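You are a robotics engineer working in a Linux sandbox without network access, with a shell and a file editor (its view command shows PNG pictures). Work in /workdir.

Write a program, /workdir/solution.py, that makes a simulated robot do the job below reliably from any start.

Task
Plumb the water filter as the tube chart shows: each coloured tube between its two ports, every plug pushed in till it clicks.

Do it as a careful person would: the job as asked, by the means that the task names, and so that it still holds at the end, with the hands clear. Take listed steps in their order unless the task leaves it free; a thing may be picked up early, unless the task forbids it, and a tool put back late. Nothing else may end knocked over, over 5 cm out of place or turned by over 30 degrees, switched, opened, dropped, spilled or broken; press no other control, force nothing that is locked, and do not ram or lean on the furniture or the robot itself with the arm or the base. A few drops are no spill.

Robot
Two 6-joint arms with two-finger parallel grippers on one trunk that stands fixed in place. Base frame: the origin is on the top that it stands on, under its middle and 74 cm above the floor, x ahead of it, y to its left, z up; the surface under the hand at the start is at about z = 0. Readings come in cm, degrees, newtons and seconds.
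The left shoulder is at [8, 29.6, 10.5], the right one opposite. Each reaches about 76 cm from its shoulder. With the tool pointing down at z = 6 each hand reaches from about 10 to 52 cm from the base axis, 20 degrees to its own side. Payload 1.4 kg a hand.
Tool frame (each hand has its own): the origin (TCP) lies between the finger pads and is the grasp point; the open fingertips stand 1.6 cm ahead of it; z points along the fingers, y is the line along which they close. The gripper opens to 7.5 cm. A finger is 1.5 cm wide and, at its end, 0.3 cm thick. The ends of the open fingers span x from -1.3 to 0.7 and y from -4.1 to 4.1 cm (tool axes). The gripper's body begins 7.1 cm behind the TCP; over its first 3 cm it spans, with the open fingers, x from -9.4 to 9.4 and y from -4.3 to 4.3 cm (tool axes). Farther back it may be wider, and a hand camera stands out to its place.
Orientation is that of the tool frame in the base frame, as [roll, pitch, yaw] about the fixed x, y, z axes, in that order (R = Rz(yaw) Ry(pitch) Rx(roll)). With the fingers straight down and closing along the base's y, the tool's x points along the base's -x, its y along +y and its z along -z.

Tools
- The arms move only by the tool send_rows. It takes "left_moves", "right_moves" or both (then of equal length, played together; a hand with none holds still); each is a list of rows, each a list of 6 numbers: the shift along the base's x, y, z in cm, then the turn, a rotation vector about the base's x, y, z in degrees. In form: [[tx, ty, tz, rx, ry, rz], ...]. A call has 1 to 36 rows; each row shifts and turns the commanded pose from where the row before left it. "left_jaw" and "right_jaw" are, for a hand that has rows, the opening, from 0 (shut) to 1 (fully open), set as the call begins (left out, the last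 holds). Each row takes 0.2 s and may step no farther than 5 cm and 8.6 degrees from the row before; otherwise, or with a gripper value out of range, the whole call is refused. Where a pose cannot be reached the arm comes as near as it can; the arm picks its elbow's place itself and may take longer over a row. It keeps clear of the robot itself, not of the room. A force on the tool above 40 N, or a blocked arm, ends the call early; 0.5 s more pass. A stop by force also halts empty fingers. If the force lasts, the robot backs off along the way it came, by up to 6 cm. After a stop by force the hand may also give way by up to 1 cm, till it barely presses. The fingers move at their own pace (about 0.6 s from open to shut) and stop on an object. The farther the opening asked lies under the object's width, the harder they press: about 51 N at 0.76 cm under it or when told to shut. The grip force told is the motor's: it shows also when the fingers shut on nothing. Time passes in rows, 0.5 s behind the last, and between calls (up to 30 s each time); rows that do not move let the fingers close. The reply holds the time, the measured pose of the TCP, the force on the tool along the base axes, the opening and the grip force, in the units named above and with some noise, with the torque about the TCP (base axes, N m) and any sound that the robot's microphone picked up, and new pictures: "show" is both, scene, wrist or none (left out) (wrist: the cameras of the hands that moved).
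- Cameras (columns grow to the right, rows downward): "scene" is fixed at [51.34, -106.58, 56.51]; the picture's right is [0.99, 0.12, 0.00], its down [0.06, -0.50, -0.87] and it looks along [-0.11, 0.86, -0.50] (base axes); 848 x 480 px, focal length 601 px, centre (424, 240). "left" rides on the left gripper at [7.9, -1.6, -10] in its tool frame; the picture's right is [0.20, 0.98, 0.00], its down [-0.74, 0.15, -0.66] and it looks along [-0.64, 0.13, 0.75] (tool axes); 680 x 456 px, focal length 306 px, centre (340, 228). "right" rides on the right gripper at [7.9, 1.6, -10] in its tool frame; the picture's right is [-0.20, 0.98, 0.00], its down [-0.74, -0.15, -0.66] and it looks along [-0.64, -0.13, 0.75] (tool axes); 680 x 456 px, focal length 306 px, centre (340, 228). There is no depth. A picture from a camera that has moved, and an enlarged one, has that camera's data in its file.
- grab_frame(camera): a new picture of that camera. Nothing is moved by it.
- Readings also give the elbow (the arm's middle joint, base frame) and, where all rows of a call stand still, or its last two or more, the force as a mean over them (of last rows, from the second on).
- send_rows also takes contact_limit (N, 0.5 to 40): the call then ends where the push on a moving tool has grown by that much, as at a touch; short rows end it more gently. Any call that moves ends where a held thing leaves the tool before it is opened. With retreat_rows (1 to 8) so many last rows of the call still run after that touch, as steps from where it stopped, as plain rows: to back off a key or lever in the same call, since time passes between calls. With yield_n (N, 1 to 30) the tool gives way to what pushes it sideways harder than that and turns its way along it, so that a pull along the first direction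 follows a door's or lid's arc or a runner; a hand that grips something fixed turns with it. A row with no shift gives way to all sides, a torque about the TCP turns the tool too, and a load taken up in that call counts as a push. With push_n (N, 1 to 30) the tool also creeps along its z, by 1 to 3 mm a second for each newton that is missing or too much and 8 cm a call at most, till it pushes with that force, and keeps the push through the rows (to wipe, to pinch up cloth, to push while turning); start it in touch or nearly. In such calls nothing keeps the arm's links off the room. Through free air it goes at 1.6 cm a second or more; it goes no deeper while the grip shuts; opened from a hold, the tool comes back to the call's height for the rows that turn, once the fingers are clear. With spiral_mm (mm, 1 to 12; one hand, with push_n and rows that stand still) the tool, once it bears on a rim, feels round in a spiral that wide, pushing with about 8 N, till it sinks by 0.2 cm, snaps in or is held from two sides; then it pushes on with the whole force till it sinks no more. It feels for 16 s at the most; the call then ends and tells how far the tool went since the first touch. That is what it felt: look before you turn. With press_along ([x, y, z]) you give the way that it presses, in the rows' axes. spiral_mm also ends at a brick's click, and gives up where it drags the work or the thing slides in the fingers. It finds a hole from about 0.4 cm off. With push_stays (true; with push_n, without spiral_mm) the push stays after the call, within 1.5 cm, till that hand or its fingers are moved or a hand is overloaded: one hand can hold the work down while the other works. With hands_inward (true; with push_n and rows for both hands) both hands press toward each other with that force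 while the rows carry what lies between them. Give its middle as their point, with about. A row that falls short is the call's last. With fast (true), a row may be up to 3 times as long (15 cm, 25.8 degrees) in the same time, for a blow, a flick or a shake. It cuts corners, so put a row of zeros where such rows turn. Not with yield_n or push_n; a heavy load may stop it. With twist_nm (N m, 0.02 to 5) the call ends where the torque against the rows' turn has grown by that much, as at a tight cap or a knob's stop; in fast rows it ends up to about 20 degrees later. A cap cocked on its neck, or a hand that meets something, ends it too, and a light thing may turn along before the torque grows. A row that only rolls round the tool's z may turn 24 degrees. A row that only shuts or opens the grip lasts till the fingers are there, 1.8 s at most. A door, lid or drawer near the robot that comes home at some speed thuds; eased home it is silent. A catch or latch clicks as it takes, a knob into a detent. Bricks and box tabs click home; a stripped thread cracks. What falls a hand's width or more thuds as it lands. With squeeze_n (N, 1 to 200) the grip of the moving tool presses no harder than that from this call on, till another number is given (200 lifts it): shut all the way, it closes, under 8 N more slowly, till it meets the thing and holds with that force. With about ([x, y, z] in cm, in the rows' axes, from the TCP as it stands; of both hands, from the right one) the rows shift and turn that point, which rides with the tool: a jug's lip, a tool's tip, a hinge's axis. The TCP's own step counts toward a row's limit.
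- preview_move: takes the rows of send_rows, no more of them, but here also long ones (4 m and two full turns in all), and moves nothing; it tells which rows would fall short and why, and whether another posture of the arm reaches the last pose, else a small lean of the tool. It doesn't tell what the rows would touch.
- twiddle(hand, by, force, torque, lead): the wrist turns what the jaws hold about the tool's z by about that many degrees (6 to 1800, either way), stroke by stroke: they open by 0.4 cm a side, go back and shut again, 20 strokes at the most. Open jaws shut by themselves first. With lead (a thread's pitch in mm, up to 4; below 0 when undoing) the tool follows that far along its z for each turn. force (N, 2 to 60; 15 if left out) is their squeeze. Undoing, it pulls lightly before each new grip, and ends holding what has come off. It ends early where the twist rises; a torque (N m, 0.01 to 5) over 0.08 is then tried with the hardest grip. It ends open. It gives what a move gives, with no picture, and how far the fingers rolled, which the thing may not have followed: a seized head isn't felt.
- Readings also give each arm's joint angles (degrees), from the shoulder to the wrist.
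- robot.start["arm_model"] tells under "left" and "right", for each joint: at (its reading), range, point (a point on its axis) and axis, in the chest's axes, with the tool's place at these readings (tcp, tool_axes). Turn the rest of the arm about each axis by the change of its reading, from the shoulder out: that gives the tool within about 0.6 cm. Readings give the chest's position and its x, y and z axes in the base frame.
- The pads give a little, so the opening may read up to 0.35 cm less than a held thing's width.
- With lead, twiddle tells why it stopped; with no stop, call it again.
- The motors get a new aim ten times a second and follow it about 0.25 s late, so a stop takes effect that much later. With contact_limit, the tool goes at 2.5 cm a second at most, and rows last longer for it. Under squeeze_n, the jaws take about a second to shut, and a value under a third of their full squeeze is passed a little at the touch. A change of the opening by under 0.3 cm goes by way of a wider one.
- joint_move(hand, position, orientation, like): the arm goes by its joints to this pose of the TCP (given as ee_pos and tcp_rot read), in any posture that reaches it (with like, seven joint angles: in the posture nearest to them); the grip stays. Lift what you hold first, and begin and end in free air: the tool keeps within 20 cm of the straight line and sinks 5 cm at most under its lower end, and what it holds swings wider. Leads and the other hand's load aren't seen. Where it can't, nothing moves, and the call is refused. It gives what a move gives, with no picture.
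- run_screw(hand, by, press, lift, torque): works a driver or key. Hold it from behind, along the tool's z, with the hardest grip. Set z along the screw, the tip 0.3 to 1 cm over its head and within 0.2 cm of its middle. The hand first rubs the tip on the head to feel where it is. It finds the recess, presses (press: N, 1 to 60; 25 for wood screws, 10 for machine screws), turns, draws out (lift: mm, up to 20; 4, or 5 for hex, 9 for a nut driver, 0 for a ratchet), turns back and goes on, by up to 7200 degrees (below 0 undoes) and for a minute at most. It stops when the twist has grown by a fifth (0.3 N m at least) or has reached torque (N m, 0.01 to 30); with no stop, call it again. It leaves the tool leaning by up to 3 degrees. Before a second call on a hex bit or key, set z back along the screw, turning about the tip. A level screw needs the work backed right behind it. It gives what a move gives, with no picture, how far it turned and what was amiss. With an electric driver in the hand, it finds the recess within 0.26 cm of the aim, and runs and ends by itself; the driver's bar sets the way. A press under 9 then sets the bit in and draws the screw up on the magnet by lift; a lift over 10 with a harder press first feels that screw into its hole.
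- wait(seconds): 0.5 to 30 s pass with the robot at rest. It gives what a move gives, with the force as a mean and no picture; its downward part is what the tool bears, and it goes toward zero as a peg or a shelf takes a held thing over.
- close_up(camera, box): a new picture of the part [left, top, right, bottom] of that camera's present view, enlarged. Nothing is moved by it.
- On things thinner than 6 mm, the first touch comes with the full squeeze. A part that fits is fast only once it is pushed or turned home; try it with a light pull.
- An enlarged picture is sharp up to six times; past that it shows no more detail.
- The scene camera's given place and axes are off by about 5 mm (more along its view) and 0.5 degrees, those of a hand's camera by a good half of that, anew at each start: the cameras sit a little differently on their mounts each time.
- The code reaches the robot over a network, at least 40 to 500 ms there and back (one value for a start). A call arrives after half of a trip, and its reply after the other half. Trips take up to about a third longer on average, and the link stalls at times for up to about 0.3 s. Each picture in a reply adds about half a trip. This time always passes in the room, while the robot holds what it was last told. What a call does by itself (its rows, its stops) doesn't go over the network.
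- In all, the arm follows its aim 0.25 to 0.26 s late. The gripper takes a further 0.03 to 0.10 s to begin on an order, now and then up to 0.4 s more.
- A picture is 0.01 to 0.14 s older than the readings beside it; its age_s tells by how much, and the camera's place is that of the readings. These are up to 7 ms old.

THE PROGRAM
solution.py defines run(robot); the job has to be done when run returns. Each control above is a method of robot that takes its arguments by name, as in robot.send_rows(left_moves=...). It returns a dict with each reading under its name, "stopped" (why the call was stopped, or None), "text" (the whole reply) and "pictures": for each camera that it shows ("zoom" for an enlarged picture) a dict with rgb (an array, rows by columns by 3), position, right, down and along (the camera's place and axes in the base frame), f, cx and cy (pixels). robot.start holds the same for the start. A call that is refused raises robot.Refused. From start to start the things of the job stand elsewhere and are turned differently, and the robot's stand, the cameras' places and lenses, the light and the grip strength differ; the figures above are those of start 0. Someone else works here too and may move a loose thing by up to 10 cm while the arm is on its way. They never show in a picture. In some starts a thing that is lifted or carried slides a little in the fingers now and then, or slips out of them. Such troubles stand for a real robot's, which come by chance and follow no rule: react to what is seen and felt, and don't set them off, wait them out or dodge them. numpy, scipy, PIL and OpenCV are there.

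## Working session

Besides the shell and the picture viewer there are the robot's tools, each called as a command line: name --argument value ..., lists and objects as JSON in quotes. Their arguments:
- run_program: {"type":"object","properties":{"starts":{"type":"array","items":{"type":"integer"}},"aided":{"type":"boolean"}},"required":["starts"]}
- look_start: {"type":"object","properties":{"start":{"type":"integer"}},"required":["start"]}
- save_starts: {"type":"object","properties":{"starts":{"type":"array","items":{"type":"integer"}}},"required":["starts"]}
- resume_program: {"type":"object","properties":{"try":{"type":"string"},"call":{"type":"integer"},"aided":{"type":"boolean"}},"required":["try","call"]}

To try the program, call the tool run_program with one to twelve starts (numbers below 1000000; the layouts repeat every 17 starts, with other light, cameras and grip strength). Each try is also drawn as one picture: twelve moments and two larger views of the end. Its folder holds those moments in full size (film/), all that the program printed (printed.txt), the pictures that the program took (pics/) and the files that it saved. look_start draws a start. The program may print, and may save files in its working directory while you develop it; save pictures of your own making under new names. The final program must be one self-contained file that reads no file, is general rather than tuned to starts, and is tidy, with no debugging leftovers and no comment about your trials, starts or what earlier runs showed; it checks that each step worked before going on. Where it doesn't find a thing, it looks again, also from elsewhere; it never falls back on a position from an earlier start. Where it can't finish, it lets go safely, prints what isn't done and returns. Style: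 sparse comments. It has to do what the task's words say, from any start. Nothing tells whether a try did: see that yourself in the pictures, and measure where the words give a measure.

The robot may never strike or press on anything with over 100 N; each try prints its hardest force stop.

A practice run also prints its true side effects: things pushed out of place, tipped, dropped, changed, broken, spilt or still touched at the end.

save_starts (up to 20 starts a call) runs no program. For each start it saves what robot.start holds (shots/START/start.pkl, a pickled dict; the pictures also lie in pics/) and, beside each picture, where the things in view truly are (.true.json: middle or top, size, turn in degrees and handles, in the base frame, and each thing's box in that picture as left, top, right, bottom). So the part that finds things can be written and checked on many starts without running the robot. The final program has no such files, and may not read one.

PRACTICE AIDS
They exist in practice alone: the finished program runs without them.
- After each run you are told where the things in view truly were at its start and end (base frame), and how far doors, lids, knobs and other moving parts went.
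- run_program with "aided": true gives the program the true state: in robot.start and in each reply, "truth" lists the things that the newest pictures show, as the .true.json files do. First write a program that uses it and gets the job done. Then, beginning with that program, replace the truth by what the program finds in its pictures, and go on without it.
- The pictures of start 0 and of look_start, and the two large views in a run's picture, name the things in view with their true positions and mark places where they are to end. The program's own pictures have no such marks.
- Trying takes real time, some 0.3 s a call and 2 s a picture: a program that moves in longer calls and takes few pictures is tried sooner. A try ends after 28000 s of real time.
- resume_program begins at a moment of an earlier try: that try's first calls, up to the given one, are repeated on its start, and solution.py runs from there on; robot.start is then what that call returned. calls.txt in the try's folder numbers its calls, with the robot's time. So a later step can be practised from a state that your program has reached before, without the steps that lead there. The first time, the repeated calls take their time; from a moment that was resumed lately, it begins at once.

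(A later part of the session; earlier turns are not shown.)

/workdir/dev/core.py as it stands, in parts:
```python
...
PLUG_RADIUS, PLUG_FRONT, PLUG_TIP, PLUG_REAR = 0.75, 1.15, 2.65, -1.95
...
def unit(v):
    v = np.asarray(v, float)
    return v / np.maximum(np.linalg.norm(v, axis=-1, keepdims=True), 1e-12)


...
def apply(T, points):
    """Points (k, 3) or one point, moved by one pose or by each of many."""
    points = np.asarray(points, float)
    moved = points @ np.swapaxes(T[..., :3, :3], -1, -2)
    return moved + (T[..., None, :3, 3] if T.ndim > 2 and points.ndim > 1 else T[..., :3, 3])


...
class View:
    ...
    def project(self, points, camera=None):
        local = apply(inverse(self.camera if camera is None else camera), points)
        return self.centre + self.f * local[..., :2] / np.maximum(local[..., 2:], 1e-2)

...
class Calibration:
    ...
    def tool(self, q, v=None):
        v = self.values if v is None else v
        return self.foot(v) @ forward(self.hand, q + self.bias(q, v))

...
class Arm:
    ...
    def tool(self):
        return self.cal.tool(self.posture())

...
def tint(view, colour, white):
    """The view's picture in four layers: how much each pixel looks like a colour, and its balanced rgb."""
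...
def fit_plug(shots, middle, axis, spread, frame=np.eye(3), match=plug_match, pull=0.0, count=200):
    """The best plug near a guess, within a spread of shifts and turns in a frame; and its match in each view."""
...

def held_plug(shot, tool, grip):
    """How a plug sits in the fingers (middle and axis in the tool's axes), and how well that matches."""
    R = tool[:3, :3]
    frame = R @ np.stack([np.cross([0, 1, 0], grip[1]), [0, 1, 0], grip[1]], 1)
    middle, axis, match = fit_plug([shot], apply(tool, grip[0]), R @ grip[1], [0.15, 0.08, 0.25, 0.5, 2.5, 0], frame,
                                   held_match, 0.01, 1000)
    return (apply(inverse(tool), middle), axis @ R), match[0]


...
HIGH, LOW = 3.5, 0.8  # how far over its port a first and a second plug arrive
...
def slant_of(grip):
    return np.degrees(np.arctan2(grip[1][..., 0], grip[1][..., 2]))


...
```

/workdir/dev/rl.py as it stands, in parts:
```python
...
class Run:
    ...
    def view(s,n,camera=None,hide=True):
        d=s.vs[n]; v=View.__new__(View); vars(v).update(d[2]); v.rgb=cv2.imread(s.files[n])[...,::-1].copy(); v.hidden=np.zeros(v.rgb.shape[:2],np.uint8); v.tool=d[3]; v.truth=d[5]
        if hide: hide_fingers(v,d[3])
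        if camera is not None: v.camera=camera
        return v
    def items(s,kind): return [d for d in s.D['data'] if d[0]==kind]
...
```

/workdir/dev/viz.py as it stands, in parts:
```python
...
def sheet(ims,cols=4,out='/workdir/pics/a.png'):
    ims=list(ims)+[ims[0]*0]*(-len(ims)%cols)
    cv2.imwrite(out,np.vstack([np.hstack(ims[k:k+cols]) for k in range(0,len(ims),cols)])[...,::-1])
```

```bash
cd /workdir/runs; d=$(ls -d 0* | tail -1); echo $d; grep -v "< note" $d/log.txt | cut -c1-200 | tail -75
```

```text
020_start2
  32  104   < lying_plugs  = (([ 36.98 -64.2    0.75] [-0.56 -0.83  0.  ] 0.91) ([ 31.82 -60.12   0.75] [-0.67 -0.75  0.  ] 0.90)) [36.3, -65.3, 0.8] y171 t90 [31.2, -61.2, 0.8] y-75 t90 [0.5s]
  32  104  < find_free  = (([ 36.98 -64.2    0.75] [-0.56 -0.83  0.  ] 0.91) ([ 31.82 -60.12   0.75] [-0.67 -0.75  0.  ] 0.90))  [0.8s]
  32  104  < first_ports  = {1:(2.53 0 10.00) -1:(2.10 11 0.00)}  [8.2s]
  32  104  > take (red ([ 36.98 -64.2    0.75] [-0.56 -0.83  0.  ] 0.91) -45.00 0.00 False (([ 31.82 -60.12   0.75] [-0.67 -0.75  0.  ] 0.90)))
  32  104   < finger_room  = (3.40 [ 0. -0.  0.])  
  33  120   < travel ([-35.3   42.    64.18  73.13 137.89  86.71] 3.40) = None err [-0.17 -0.18 -0.5   0.59 -0.35  0.04] 
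  34  120   confirm ([ 36.95 -64.35   0.75] [-0.59 -0.81  0.  ] [0.43]) from ([ 36.98 -64.2    0.75] [-0.56 -0.83  0.  ]) [36.3, -65.3, 0.8] y171 t90 [31.2, -61.2, 0.8] y-75 t90
  37  125   < settle  = None err [ 0.05 -0.06 -0.1 ] rot [-0.06 -0.2   0.07] 
  38  127   < grip (0) = 1.29  
  38  127  > lift (red 9)
  40  133  < travel ([-1.18 23.49 91.74 66.41 47.18 86.36]) = None err [ 0.05  0.48 -0.39  0.14  0.75  0.06] 
  40  133  > seat (red 11 0.00)
  41  133   --- offset 0 0
  45  139   < settle  = None err [ 0.    0.05 -0.06] rot [ 0.16  0.29 -0.05] 
  45  139   hover f 0.05 s 0.00 depth -0.44 tilt [ 0.16  0.29 -0.05] F [1.24, -0.25, -0.11] T [-0.01, 0.01, -0.01]
  46  141   down f 0.03 s 0.22 depth -0.25 tilt [ 0.09 -0.36 -0.06] F [-0.23, 0.44, 0.23] T [-0.02, 0.01, 0.02]
  47  142   3N f -0.16 s -0.01 depth 0.48 tilt [-0.84  0.4  -0.03] F [1.26, 0.8, 0.7] T [0.02, 0.01, -0.01]
  48  143   7N f -0.19 s -0.08 depth 1.00 tilt [-1.35  0.61  0.07] F [-0.27, 1.3, 3.84] T [0.13, 0.0, 0.01]
  49  145   back f -0.06 s 0.09 depth -0.54 tilt [-0.34  0.35 -0.09] F [0.73, -0.14, -1.16] T [-0.06, -0.03, 0.0]
  49  145   --- offset 0.15 0
  52  149   < settle  = None err [-0.06  0.05  0.12] rot [0.27 0.01 0.08] 
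  52  149   hover f 0.20 s -0.06 depth -0.62 tilt [0.27 0.01 0.08] F [-0.7, 0.57, -0.57] T [0.0, 0.0, 0.02]
  53  150   down f 0.23 s -0.06 depth -0.21 tilt [ 0.29 -0.35  0.14] F [1.42, -0.24, 0.35] T [0.02, 0.0, 0.0]
  54  152   3N f -0.08 s -0.07 depth 0.44 tilt [-1.03  0.03  0.04] F [0.2, 0.37, 1.23] T [0.04, 0.0, -0.02]
  55  153   7N f -0.16 s -0.06 depth 0.86 tilt [-1.53  0.09  0.01] F [1.26, 0.63, 4.53] T [0.05, 0.01, 0.01]
  56  155   back f 0.00 s -0.07 depth -0.64 tilt [-1.13  0.12 -0.08] F [-0.84, -0.37, -0.94] T [-0.06, -0.05, -0.02]
  56  155   --- offset -0.15 0
  58  157   < settle  = None err [-0.04  0.05  0.1 ] rot [0.47 0.14 0.1 ] 
  58  157   hover f -0.10 s -0.04 depth -0.60 tilt [0.47 0.14 0.1 ] F [0.42, 0.15, 0.13] T [-0.04, 0.01, 0.0]
  59  159   down f -0.10 s -0.06 depth -0.14 tilt [0.47 0.14 0.1 ] F [0.12, 0.18, 0.56] T [0.02, 0.05, -0.03]
  60  160   3N f -0.26 s -0.11 depth 0.33 tilt [-0.24  0.25  0.22] F [-0.64, 1.06, 1.61] T [0.05, 0.04, -0.01]
  61  161   7N f -0.32 s -0.06 depth 0.55 tilt [-0.54  0.32  0.09] F [0.12, 1.9, 4.67] T [0.09, 0.01, -0.03]
  62  163   back f -0.11 s -0.12 depth -0.46 tilt [ 0.55  0.72 -0.05] F [0.4, 0.06, -1.37] T [-0.01, -0.04, -0.03]
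  62  163   --- offset 0.3 0
  65  167   < settle  = None err [ 0.02 -0.03 -0.01] rot [-0.02 -0.13 -0.05] 
  65  167   hover f 0.27 s 0.02 depth -0.49 tilt [-0.02 -0.13 -0.05] F [0.29, -0.49, -0.17] T [-0.01, -0.03, 0.0]
  66  168   down f 0.27 s 0.03 depth -0.21 tilt [-0.01 -0.35 -0.05] F [0.06, -0.54, 0.19] T [0.03, 0.0, 0.03]
  67  170   3N f 0.04 s -0.11 depth 0.40 tilt [-1.23  0.04 -0.15] F [-0.4, -0.58, 1.83] T [0.06, 0.04, 0.03]
  68  171   7N f -0.06 s -0.08 depth 1.11 tilt [-2.62 -0.   -0.05] F [0.85, -0.24, 4.51] T [0.05, -0.01, 0.02]
  69  173   back f 0.09 s -0.19 depth -0.13 tilt [-1.34  0.42 -0.21] F [0.15, -0.12, -1.28] T [-0.03, -0.01, -0.02]
  69  173   --- offset -0.3 0
  72  176   < settle  = None err [-0.03  0.08  0.11] rot [ 0.28 -0.16 -0.17] 
  72  176   hover f -0.22 s -0.03 depth -0.61 tilt [ 0.28 -0.16 -0.17] F [0.78, -0.23, 0.26] T [0.02, 0.0, -0.02]
  73  178   down f -0.25 s -0.08 depth -0.06 tilt [ 0.28 -0.01 -0.24] F [-0.97, 0.2, 0.6] T [0.0, 0.01, 0.02]
  74  179   3N f -0.38 s -0.14 depth 0.29 tilt [-0.14  0.4  -0.14] F [-0.66, 0.2, 3.35] T [-0.03, -0.02, 0.01]
  75  180   7N f -0.46 s -0.15 depth 0.45 tilt [-0.54  0.46 -0.08] F [-0.15, 0.59, 6.64] T [0.04, 0.01, 0.01]
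  76  182   back f -0.31 s -0.21 depth -0.45 tilt [ 0.06  0.63 -0.32] F [-0.39, 0.14, -1.25] T [-0.03, -0.05, 0.02]
  76  182   --- offset 0 0.15
  80  187   < settle  = None err [-0.02  0.07 -0.15] rot [0.07 0.15 0.11] 
  80  187   hover f 0.07 s 0.13 depth -0.35 tilt [0.07 0.15 0.11] F [1.01, -0.73, 0.32] T [0.01, -0.02, 0.0]
  81  189   down f 0.08 s 0.17 depth 0.11 tilt [0.07 0.   0.07] F [0.49, -0.13, 0.28] T [-0.03, 0.0, 0.03]
  82  190   3N f -0.06 s -0.02 depth 0.59 tilt [-0.55  0.63  0.08] F [-0.21, 0.78, 2.21] T [0.03, 0.02, 0.0]
  83  191   7N f -0.17 s -0.05 depth 1.16 tilt [-1.46  1.05  0.27] F [-0.42, 0.49, 4.72] T [0.08, 0.02, 0.02]
  84  193   back f -0.07 s -0.06 depth 0.55 tilt [-1.07  1.51  0.08] F [0.07, -0.07, -1.97] T [-0.01, -0.05, 0.02]
  84  193   --- offset 0 -0.15
  87  197   < settle  = None err [-0.07  0.01  0.  ] rot [0.37 0.14 0.1 ] 
  87  197   hover f 0.01 s -0.22 depth -0.50 tilt [0.37 0.14 0.1 ] F [-0.2, 0.05, 0.64] T [0.01, -0.02, -0.01]
  88  198   down f 0.04 s -0.23 depth 0.03 tilt [0.37 0.07 0.14] F [0.47, 0.05, 0.8] T [-0.02, -0.01, 0.02]
  89  200   3N f -0.10 s -0.25 depth 0.29 tilt [-0.04  0.34  0.1 ] F [-0.53, 0.64, 3.15] T [-0.01, -0.01, 0.0]
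  90  201   7N f -0.16 s -0.28 depth 0.43 tilt [-0.35  0.55  0.01] F [0.09, 0.21, 7.38] T [0.02, 0.03, 0.0]
  91  203   back f 0.00 s -0.25 depth -0.40 tilt [ 0.44  0.87 -0.11] F [-0.09, 0.53, -0.77] T [0.02, -0.03, -0.01]
  91  203   --- offset 0 0.3
  94  207   < settle  = None err [ 0.04 -0.03  0.04] rot [-0.12 -0.15  0.04] 
  94  207   hover f -0.03 s 0.34 depth -0.54 tilt [-0.12 -0.15  0.04] F [0.25, 0.12, 0.04] T [0.01, -0.01, 0.03]
  95  208   down f -0.02 s 0.31 depth 0.04 tilt [-0.12 -0.15  0.04] F [0.12, -0.05, 0.49] T [0.03, 0.02, 0.02]
  96  209   3N f -0.12 s 0.26 depth 0.29 tilt [-0.63  0.2  -0.12] F [1.63, -0.52, 3.37] T [-0.01, 0.05, 0.0]
  97  210   7N f -0.24 s 0.26 depth 0.44 tilt [-0.94  0.33 -0.1 ] F [-0.48, -0.2, 6.72] T [-0.03, -0.01, -0.02]
  98  212   back f -0.01 s 0.15 depth -0.35 tilt [-0.15  0.8  -0.18] F [0.72, -0.38, -1.12] T [0.04, -0.05, -0.01]
  98  212   --- offset 0 -0.3
 100  215   < settle  = None err [-0.02 -0.04  0.06] rot [-0.13  0.12  0.1 ] 
 100  215   hover f -0.04 s -0.32 depth -0.56 tilt [-0.13  0.12  0.1 ] F [1.27, -0.09, -0.21] T [-0.02, -0.02, 0.0]
 101  216   down f -0.06 s -0.28 depth -0.22 tilt [-0.11 -0.32  0.1 ] F [0.72, 0.14, -0.1] T [-0.02, 0.02, -0.02]
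 102  218   3N f -0.23 s -0.47 depth 0.24 tilt [-1.03  0.16  0.06] F [0.57, -0.04, 1.84] T [0.04, 0.02, 0.0]
 103  219   7N f -0.28 s -0.51 depth 0.38 tilt [-1.43  0.14  0.06] F [1.17, -0.58, 5.55] T [0.03, -0.03, 0.05]
 104  221   back f -0.03 s -0.37 depth -0.87 tilt [-0.13  0.2  -0.02] F [-0.37, 0.24, -1.07] T [0.03, -0.07, -0.02]
```

resume_program --try "019_start2" --call 30

```text
start 2: the program ran to its end; ended at 191 s after 40 calls; force stops 0; side effects: red tube a is still touched; picture: runs/021_start2/film.png
truly, at the start (base frame, cm): red tube middle [38.3, -61.5, 0.4]; red tube plug middle [33.8, -53.3, 0.8], turned 16.0 degrees; red tube plug middle [38.9, -52.2, 0.8], turned -172.0 degrees; orange tube middle [46.1, 9.3, 0.4]; orange tube plug middle [44.4, -0.7, 0.8], turned 175.0 degrees; orange tube plug middle [49.5, -0.2, 0.8], turned 16.0 degrees; yellow tube middle [18.7, -61.7, 0.4]; yellow tube plug middle [15.3, -52.2, 0.8], turned 10.0 degrees; yellow tube plug middle [20.4, -51.7, 0.8], turned -179.0 degrees; green tube middle [21.2, 10.5, 0.4]; blue tube middle [34.9, 6.3, 0.5]; blue tube plug middle [32.6, -0.7, 0.8], turned 178.0 degrees; black tube middle [53.3, -59.7, 0.4]; black tube plug middle [51.9, -49.5, 0.8], turned -2.0 degrees; black tube plug middle [57.1, -50.2, 0.8], turned 169.0 degrees; water filter unit middle [33.9, -26.4, 3.0], turned -94.0 degrees
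truly, at the end (base frame, cm): red tube middle [39.8, -15.3, 17.5]; red tube plug middle [42.9, -16.0, 9.3], turned 88.0 degrees; red tube plug middle [38.9, -15.1, 8.1], turned 88.0 degrees; orange tube middle [46.1, 9.3, 0.4]; orange tube plug middle [44.4, -0.7, 0.8], turned 175.0 degrees; orange tube plug middle [49.5, -0.2, 0.8], turned 16.0 degrees; yellow tube middle [18.7, -61.7, 0.4]; yellow tube plug middle [15.3, -52.2, 0.8], turned 10.0 degrees; yellow tube plug middle [20.4, -51.7, 0.8], turned -179.0 degrees; green tube middle [21.2, 10.5, 0.4]; green tube plug middle [17.5, 0.9, 0.8], turned 168.0 degrees; green tube plug middle [22.7, 0.4, 0.8], turned 0.0 degrees; blue tube middle [34.9, 6.3, 0.5]; blue tube plug middle [32.6, -0.7, 0.8], turned 178.0 degrees; blue tube plug middle [37.8, -0.4, 0.8], turned 6.0 degrees; black tube middle [53.3, -59.7, 0.4]
aborted
time 191 calls 70 cpu 13 real 210
```

```bash
cd /workdir/runs; d=$(ls -d 0* | tail -1); echo $d; grep -v "< note" $d/log.txt | cut -c1-200 | tail -38; tail -22 /tmp/mon.txt
```

```text
021_start2
  37  126   < grip (0) = 1.33  
  37  126  > lift (red 9)
  39  132  < travel ([-1.18 23.54 91.89 66.22 47.09 86.35]) = None err [-0.06 -0.25 -0.22  0.32  0.73  0.54] 
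  39  132  > seat (red 11 0.00)
  40  132   --- offset 0.5 0
  41  134   hover f 0.68 s 0.20 depth -0.87 tilt [-0.17 -0.82  0.11] F [0.81, -0.52, 0.38] T [0.0, 0.01, 0.0]
  42  136   5N f 0.63 s -0.17 depth 0.31 tilt [-0.13  0.4   0.06] F [-0.53, -0.25, 5.02] T [-0.02, -0.02, 0.03]
  43  137   cmd 0.26 0.25 f 0.46 s -0.10 depth 0.31 tilt [-0.03  0.69  0.02] F None T [0.02, 0.03, 0.01]
  44  139   cmd 0.75 -0.46 f 0.68 s -0.21 depth 0.34 tilt [ 0.3  -0.31  0.08] F None T [-0.01, -0.06, 0.01]
  45  140   cmd 0.77 0.53 f 0.67 s -0.15 depth 0.32 tilt [ 0.25  1.73 -0.2 ] F None T [0.03, 0.02, -0.01]
  46  142   cmd 0.09 -0.37 f 0.47 s -0.16 depth 0.30 tilt [ 0.6  -0.32  0.35] F None T [0.0, -0.02, 0.04]
  47  143   cmd 1.29 -0.00 f 0.92 s -0.16 depth 0.31 tilt [ 0.08  0.22 -0.31] F None T [-0.02, -0.03, -0.01]
  48  145   cmd -0.02 0.45 f 0.60 s -0.05 depth 0.33 tilt [0.25 0.9  0.61] F None T [0.04, 0.03, 0.01]
  49  146   cmd 0.86 -0.79 f 0.73 s -0.23 depth 0.30 tilt [ 0.82 -0.71 -0.32] F None T [0.03, -0.06, 0.0]
  50  148   cmd 0.88 0.86 f 0.86 s -0.09 depth 0.30 tilt [-0.07  2.32  0.04] F None T [0.02, 0.09, -0.02]
  51  149   8N f 0.58 s -0.15 depth 0.41 tilt [0.27 0.24 0.79] F [0.82, 2.36, 5.98] T [0.12, -0.03, -0.01]
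  52  151   back f 0.41 s -0.36 depth -0.58 tilt [1.15 1.26 0.26] F [-0.54, 0.76, -1.21] T [0.02, -0.04, 0.01]
  52  151   --- offset -0.45 0
  53  152   hover f -0.40 s -0.01 depth -0.53 tilt [-0.3   0.12 -0.19] F [-0.69, 0.4, -0.59] T [0.04, 0.02, -0.01]
  54  153   5N f -0.76 s 0.05 depth 0.27 tilt [-1.38 -0.32  0.24] F [-0.27, 0.28, 4.64] T [-0.02, 0.01, 0.02]
  55  157   cmd -0.86 -0.37 f -0.94 s 0.02 depth 0.26 tilt [-0.95 -1.    0.42] F None T [0.02, 0.01, -0.01]
  56  161   cmd -0.07 0.86 f -0.52 s 0.11 depth 0.29 tilt [-1.24  1.5   0.07] F None T [0.03, 0.05, 0.03]
  57  163   8N f -0.55 s 0.08 depth 0.36 tilt [-1.59 -0.08  0.06] F [1.73, -0.9, 7.49] T [0.04, 0.01, -0.03]
  58  164   back f -0.23 s 0.29 depth -1.15 tilt [-0.19 -0.22 -0.13] F [-0.23, -0.23, -1.22] T [0.03, 0.02, 0.02]
  58  164   --- offset 0 0.45
  59  165   hover f 0.00 s 0.57 depth -1.05 tilt [-0.15 -1.   -0.16] F [0.17, -0.52, 0.21] T [0.01, 0.06, -0.02]
  60  167   5N f -0.07 s 0.36 depth 0.29 tilt [-0.62  0.43  0.09] F [-0.06, -0.94, 5.03] T [0.01, 0.0, 0.01]
  61  171   cmd -0.41 0.08 f -0.23 s 0.38 depth 0.33 tilt [ 0.22 -0.37  0.22] F None T [0.01, -0.01, -0.02]
  62  175   cmd 0.38 1.31 f 0.34 s 0.46 depth 0.33 tilt [0.04 2.   0.13] F None T [0.01, 0.02, -0.03]
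  63  176   8N f 0.12 s 0.43 depth 0.40 tilt [-0.08 -0.43  0.28] F [3.39, 0.4, 7.36] T [0.02, -0.04, 0.02]
  64  177   back f 0.28 s -0.23 depth -0.80 tilt [0.55 0.96 0.37] F [-0.17, 0.27, -1.46] T [0.05, -0.02, -0.01]
  64  177   --- offset -0.3 -0.4
  65  179   hover f -0.21 s -0.29 depth -0.61 tilt [ 0.1  -0.01 -0.12] F [2.12, 0.05, 0.11] T [0.03, -0.01, -0.01]
  66  180   5N f -0.43 s -0.56 depth 0.29 tilt [-0.9  -0.08  0.26] F [1.09, 0.15, 5.32] T [0.04, 0.08, -0.03]
  67  184   cmd -0.71 -0.77 f -0.52 s -0.58 depth 0.31 tilt [-0.13 -1.25  0.55] F None T [0.06, -0.03, 0.02]
  68  188   cmd 0.08 0.46 f -0.33 s -0.50 depth 0.35 tilt [-0.84  1.5  -0.11] F None T [0.01, 0.08, -0.02]
  69  190   8N f -0.36 s -0.54 depth 0.40 tilt [-1.04  1.19  0.01] F [1.08, -0.05, 8.89] T [0.04, 0.06, -0.03]
  70  191   back f -0.15 s -0.22 depth -0.85 tilt [-0.   -0.02  0.17] F [-1.07, 0.08, -1.07] T [0.02, -0.05, 0.0]
0.04 0.03 0.01 1/125 3917
  PID USER      PR  NI    VIRT    RES    SHR S  %CPU  %MEM     TIME+ COMMAND
    1 root      10 -10   68792  14260   9996 S   0.0   0.3   0:55.83 process_a+
    2 root      20   0       0      0      0 S   0.0   0.0   0:00.00 kthreadd
    3 root      20   0       0      0      0 S   0.0   0.0   0:00.00 pool_work+
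    4 root       0 -20       0      0      0 I   0.0   0.0   0:00.00 kworker/R+
    5 root       0 -20       0      0      0 I   0.0   0.0   0:00.00 kworker/R+
0.11 0.05 0.01 2/125 3923
  PID USER      PR  NI    VIRT    RES    SHR S  %CPU  %MEM     TIME+ COMMAND
    1 root      10 -10   68792  14260   9996 S   0.0   0.3   0:55.90 process_a+
    2 root      20   0       0      0      0 S   0.0   0.0   0:00.00 kthreadd
    3 root      20   0       0      0      0 S   0.0   0.0   0:00.00 pool_work+
    4 root       0 -20       0      0      0 I   0.0   0.0   0:00.00 kworker/R+
    5 root       0 -20       0      0      0 I   0.0   0.0   0:00.00 kworker/R+
0.08 0.04 0.01 2/124 3929
  PID USER      PR  NI    VIRT    RES    SHR S  %CPU  %MEM     TIME+ COMMAND
 3869 root      20   0       0      0      0 I   4.9   0.0   0:00.43 kdamond.0
    1 root      10 -10   68792  14260   9996 S   0.0   0.3   0:55.93 process_a+
    2 root      20   0       0      0      0 S   0.0   0.0   0:00.00 kthreadd
    3 root      20   0       0      0      0 S   0.0   0.0   0:00.00 pool_work+
    4 root       0 -20       0      0      0 I   0.0   0.0   0:00.00 kworker/R+
0.07 0.04 0.01 2/124 3935
```

```bash
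cd /workdir/dev
python3 - <<'E'
from rl import *
R=Run('019')
for n in (54,56,59,77,165,167,171):
    T=R.vs[n][5]; T=T['things'] if isinstance(T,dict) else T
    for t in T:
        if t['name'] in('red tube','orange tube') and t['top_z']>2: print(n,t['name'],t['centre'],t['corners'],t['top_z'])
ims=[cv2.imread(R.dir+'/film/'+f)[100:400,150:600] for f in ('02_153s.png','03_265s.png','04_448s.png')]
ims=[cv2.resize(i,None,fx=1.2,fy=1.2) for i in ims]
print(cv2.imread(R.dir+'/film/02_153s.png').shape)
a=np.hstack(ims)
b=np.hstack([cv2.resize(R.view(n).rgb[...,::-1],(540,362)) for n in (165,179,193)])
cv2.imwrite('/workdir/pics/a.png',np.vstack([a,b]))
E
```

```text
54 red tube [41.2, -16.2, 16.5] [[44.0, -16.1, 18.9], [38.4, -16.2, 17.3], [38.4, -16.2, 18.0], [44.0, -16.1, 19.7]] 22.8
56 red tube [41.2, -16.2, 16.5] [[44.0, -16.1, 18.9], [38.4, -16.2, 17.3], [38.4, -16.2, 18.0], [44.0, -16.1, 19.7]] 22.8
59 red tube [41.2, -16.2, 16.5] [[44.0, -16.1, 18.9], [38.4, -16.2, 17.3], [38.4, -16.2, 18.0], [44.0, -16.1, 19.7]] 22.8
77 red tube [36.6, -11.9, 15.3] [[30.1, -8.5, 9.1], [30.1, -8.5, 9.1], [43.0, -15.8, 9.1], [43.0, -15.8, 9.1]] 20.5
165 red tube [36.6, -11.9, 15.3] [[30.2, -8.6, 9.1], [30.2, -8.6, 9.1], [42.9, -15.8, 9.1], [42.9, -15.8, 9.1]] 20.6
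165 orange tube [29.8, -13.7, 15.5] [[33.4, -13.0, 17.5], [26.1, -14.7, 9.9], [26.2, -14.8, 12.2], [33.4, -13.0, 18.3]] 21.8
167 red tube [36.6, -11.9, 15.3] [[30.2, -8.6, 9.1], [30.2, -8.6, 9.1], [42.9, -15.8, 9.1], [42.9, -15.8, 9.1]] 20.6
167 orange tube [29.8, -13.7, 15.5] [[33.4, -13.0, 17.5], [26.1, -14.7, 9.9], [26.2, -14.8, 12.2], [33.4, -13.0, 18.3]] 21.8
171 red tube [36.6, -11.9, 15.3] [[30.2, -8.6, 9.1], [30.2, -8.6, 9.1], [42.9, -15.8, 9.1], [42.9, -15.8, 9.1]] 20.6
171 orange tube [29.8, -13.7, 15.5] [[33.4, -13.0, 17.5], [26.1, -14.7, 9.9], [26.2, -14.8, 12.2], [33.4, -13.0, 18.3]] 21.8
(400, 640, 3)
```

View /workdir/pics/a.png

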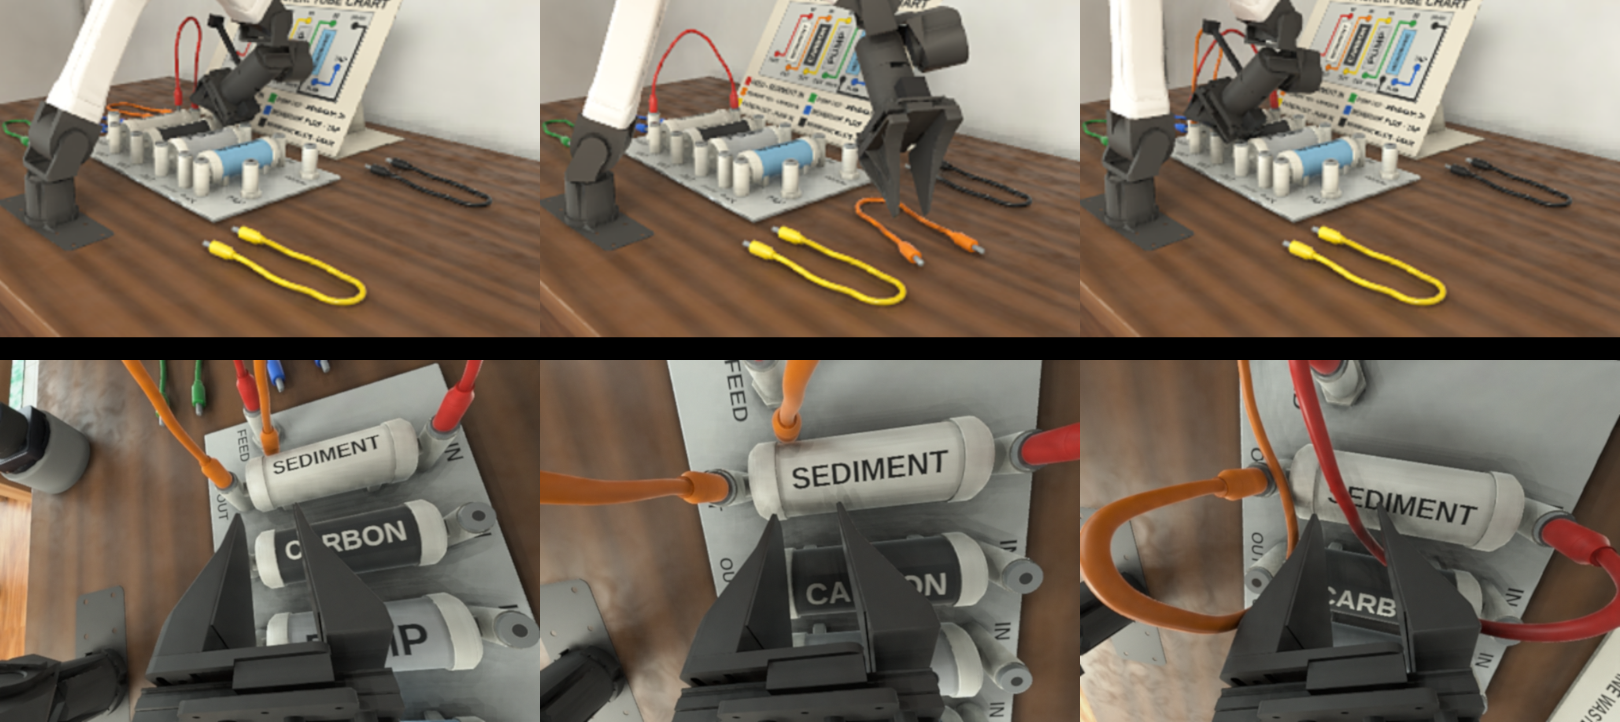

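```bash
cd /workdir/dev
cat > h3.py <<'E'
from rl import *
ims=[]
for name in sys.argv[1:]:
  R=Run(name)
  for d in R.items('held_plug'):
    n=d[2][0][0]; v=R.view(n,d[2][0][1],False); tool,prior=d[4]; (m,a),sc=d[5]
    shot=(v,tint(v,d[3],R.white)); Rm=tool[:3,:3]
    if n==109: prior=last
    last=prior
    frame = Rm @ np.stack([np.cross([0, 1, 0], prior[1]), [0, 1, 0], prior[1]], 1)
    out=[]
    for spread,pull in (([0.15,0.03,0.03,0.3,2.5,0],.01),([0.25,0.03,0.03,0.3,6,0],.01)):
        M,A,mt=fit_plug([shot],apply(tool,prior[0]),Rm@prior[1],spread,frame,held_match,pull,1000)
        out.append('%s dth %.1f m %.2f'%((M-apply(tool,prior[0]))@frame,slant_of((0,A@Rm))-slant_of(prior),mt[0]))
    print(n,d[3],'th %.1f'%slant_of(prior),out)
    im=v.rgb.copy()
    u=unit(np.cross(A,[1,.1,0])); w=np.cross(A,u); ph=np.radians(np.arange(0,360,12))[:,None]
    for al,r,col in ((PLUG_REAR,.46,(0,255,255)),(-PLUG_FRONT,.75,(255,0,255)),(PLUG_FRONT,.75,(0,255,0))):
        for p in v.project(M+al*A+r*(np.cos(ph)*u+np.sin(ph)*w)): cv2.circle(im,tuple(int(k) for k in p),1,col,-1)
    im=im[70:390,180:500].copy(); cv2.putText(im,str(n),(5,25),0,.8,(255,255,255),2); ims.append(im)
import viz; viz.sheet(ims[:15],5)
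E
python3 h3.py 019
```

```text
42 red th -44.6 ['[-0.07  0.02  0.01] dth -2.0 m 0.55', '[-0.07  0.02  0.01] dth -2.0 m 0.55']
65 red th -35.0 ['[ 0.11 -0.03 -0.  ] dth -1.4 m 0.60', '[ 0.11 -0.02 -0.  ] dth -1.7 m 0.60']
100 orange th -44.9 ['[-0.08  0.03  0.01] dth -2.3 m 0.71', '[-0.08  0.03  0.01] dth -2.4 m 0.71']
109 orange th -44.9 ['[-0.03  0.02  0.02] dth -2.8 m 0.81', '[-0.04  0.03  0.02] dth -3.4 m 0.82']
147 orange th -44.8 ['[-0.04  0.01  0.01] dth -2.4 m 0.70', '[-0.11  0.02  0.01] dth -3.8 m 0.71']
341 green th -44.9 ['[-0.04  0.01 -0.  ] dth -3.9 m 0.58', '[-0.04  0.01 -0.  ] dth -4.1 m 0.58']
351 green th -45.1 ['[0.03 0.01 0.  ] dth -0.4 m 0.57', '[0.02 0.01 0.  ] dth -0.7 m 0.57']
361 green th -45.9 ['[0.02 0.01 0.  ] dth -1.5 m 0.57', '[0.02 0.01 0.  ] dth -1.6 m 0.57']
402 green th -44.5 ['[-0.01  0.06  0.01] dth 1.1 m 0.59', '[ 0.11 -0.04 -0.01] dth 1.6 m 0.56']
411 green th -43.3 ['[0.01 0.   0.  ] dth 0.3 m 0.65', '[ 0.01  0.   -0.  ] dth 0.4 m 0.65']
420 green th -42.8 ['[-0.01 -0.01  0.  ] dth 0.4 m 0.58', '[-0.01 -0.01 -0.  ] dth 0.4 m 0.58']
463 green th -45.1 ['[-0.03  0.    0.  ] dth -1.5 m 0.55', '[-0.04  0.    0.  ] dth -1.8 m 0.55']
471 green th -45.1 ['[-0.01  0.    0.  ] dth -0.1 m 0.56', '[-0.01  0.    0.  ] dth -0.3 m 0.56']
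479 green th -45.7 ['[ 0.02 -0.   -0.  ] dth -0.4 m 0.48', '[ 0.02 -0.    0.  ] dth -0.4 m 0.48']
516 black th -44.8 ['[ 0.09 -0.03  0.  ] dth -0.3 m 0.49', '[ 0.09 -0.03 -0.  ] dth -0.3 m 0.49']
812 green th -44.5 ['[0.12 0.03 0.01] dth 0.3 m 0.69', '[0.07 0.04 0.01] dth -1.8 m 0.72']
818 green th -46.4 ['[ 0.05 -0.    0.  ] dth 1.1 m 0.73', '[ 0.05 -0.    0.  ] dth 1.4 m 0.72']
828 green th -46.8 ['[ 0.05 -0.    0.  ] dth 1.3 m 0.77', '[ 0. -0.  0.] dth -0.3 m 0.78']
```

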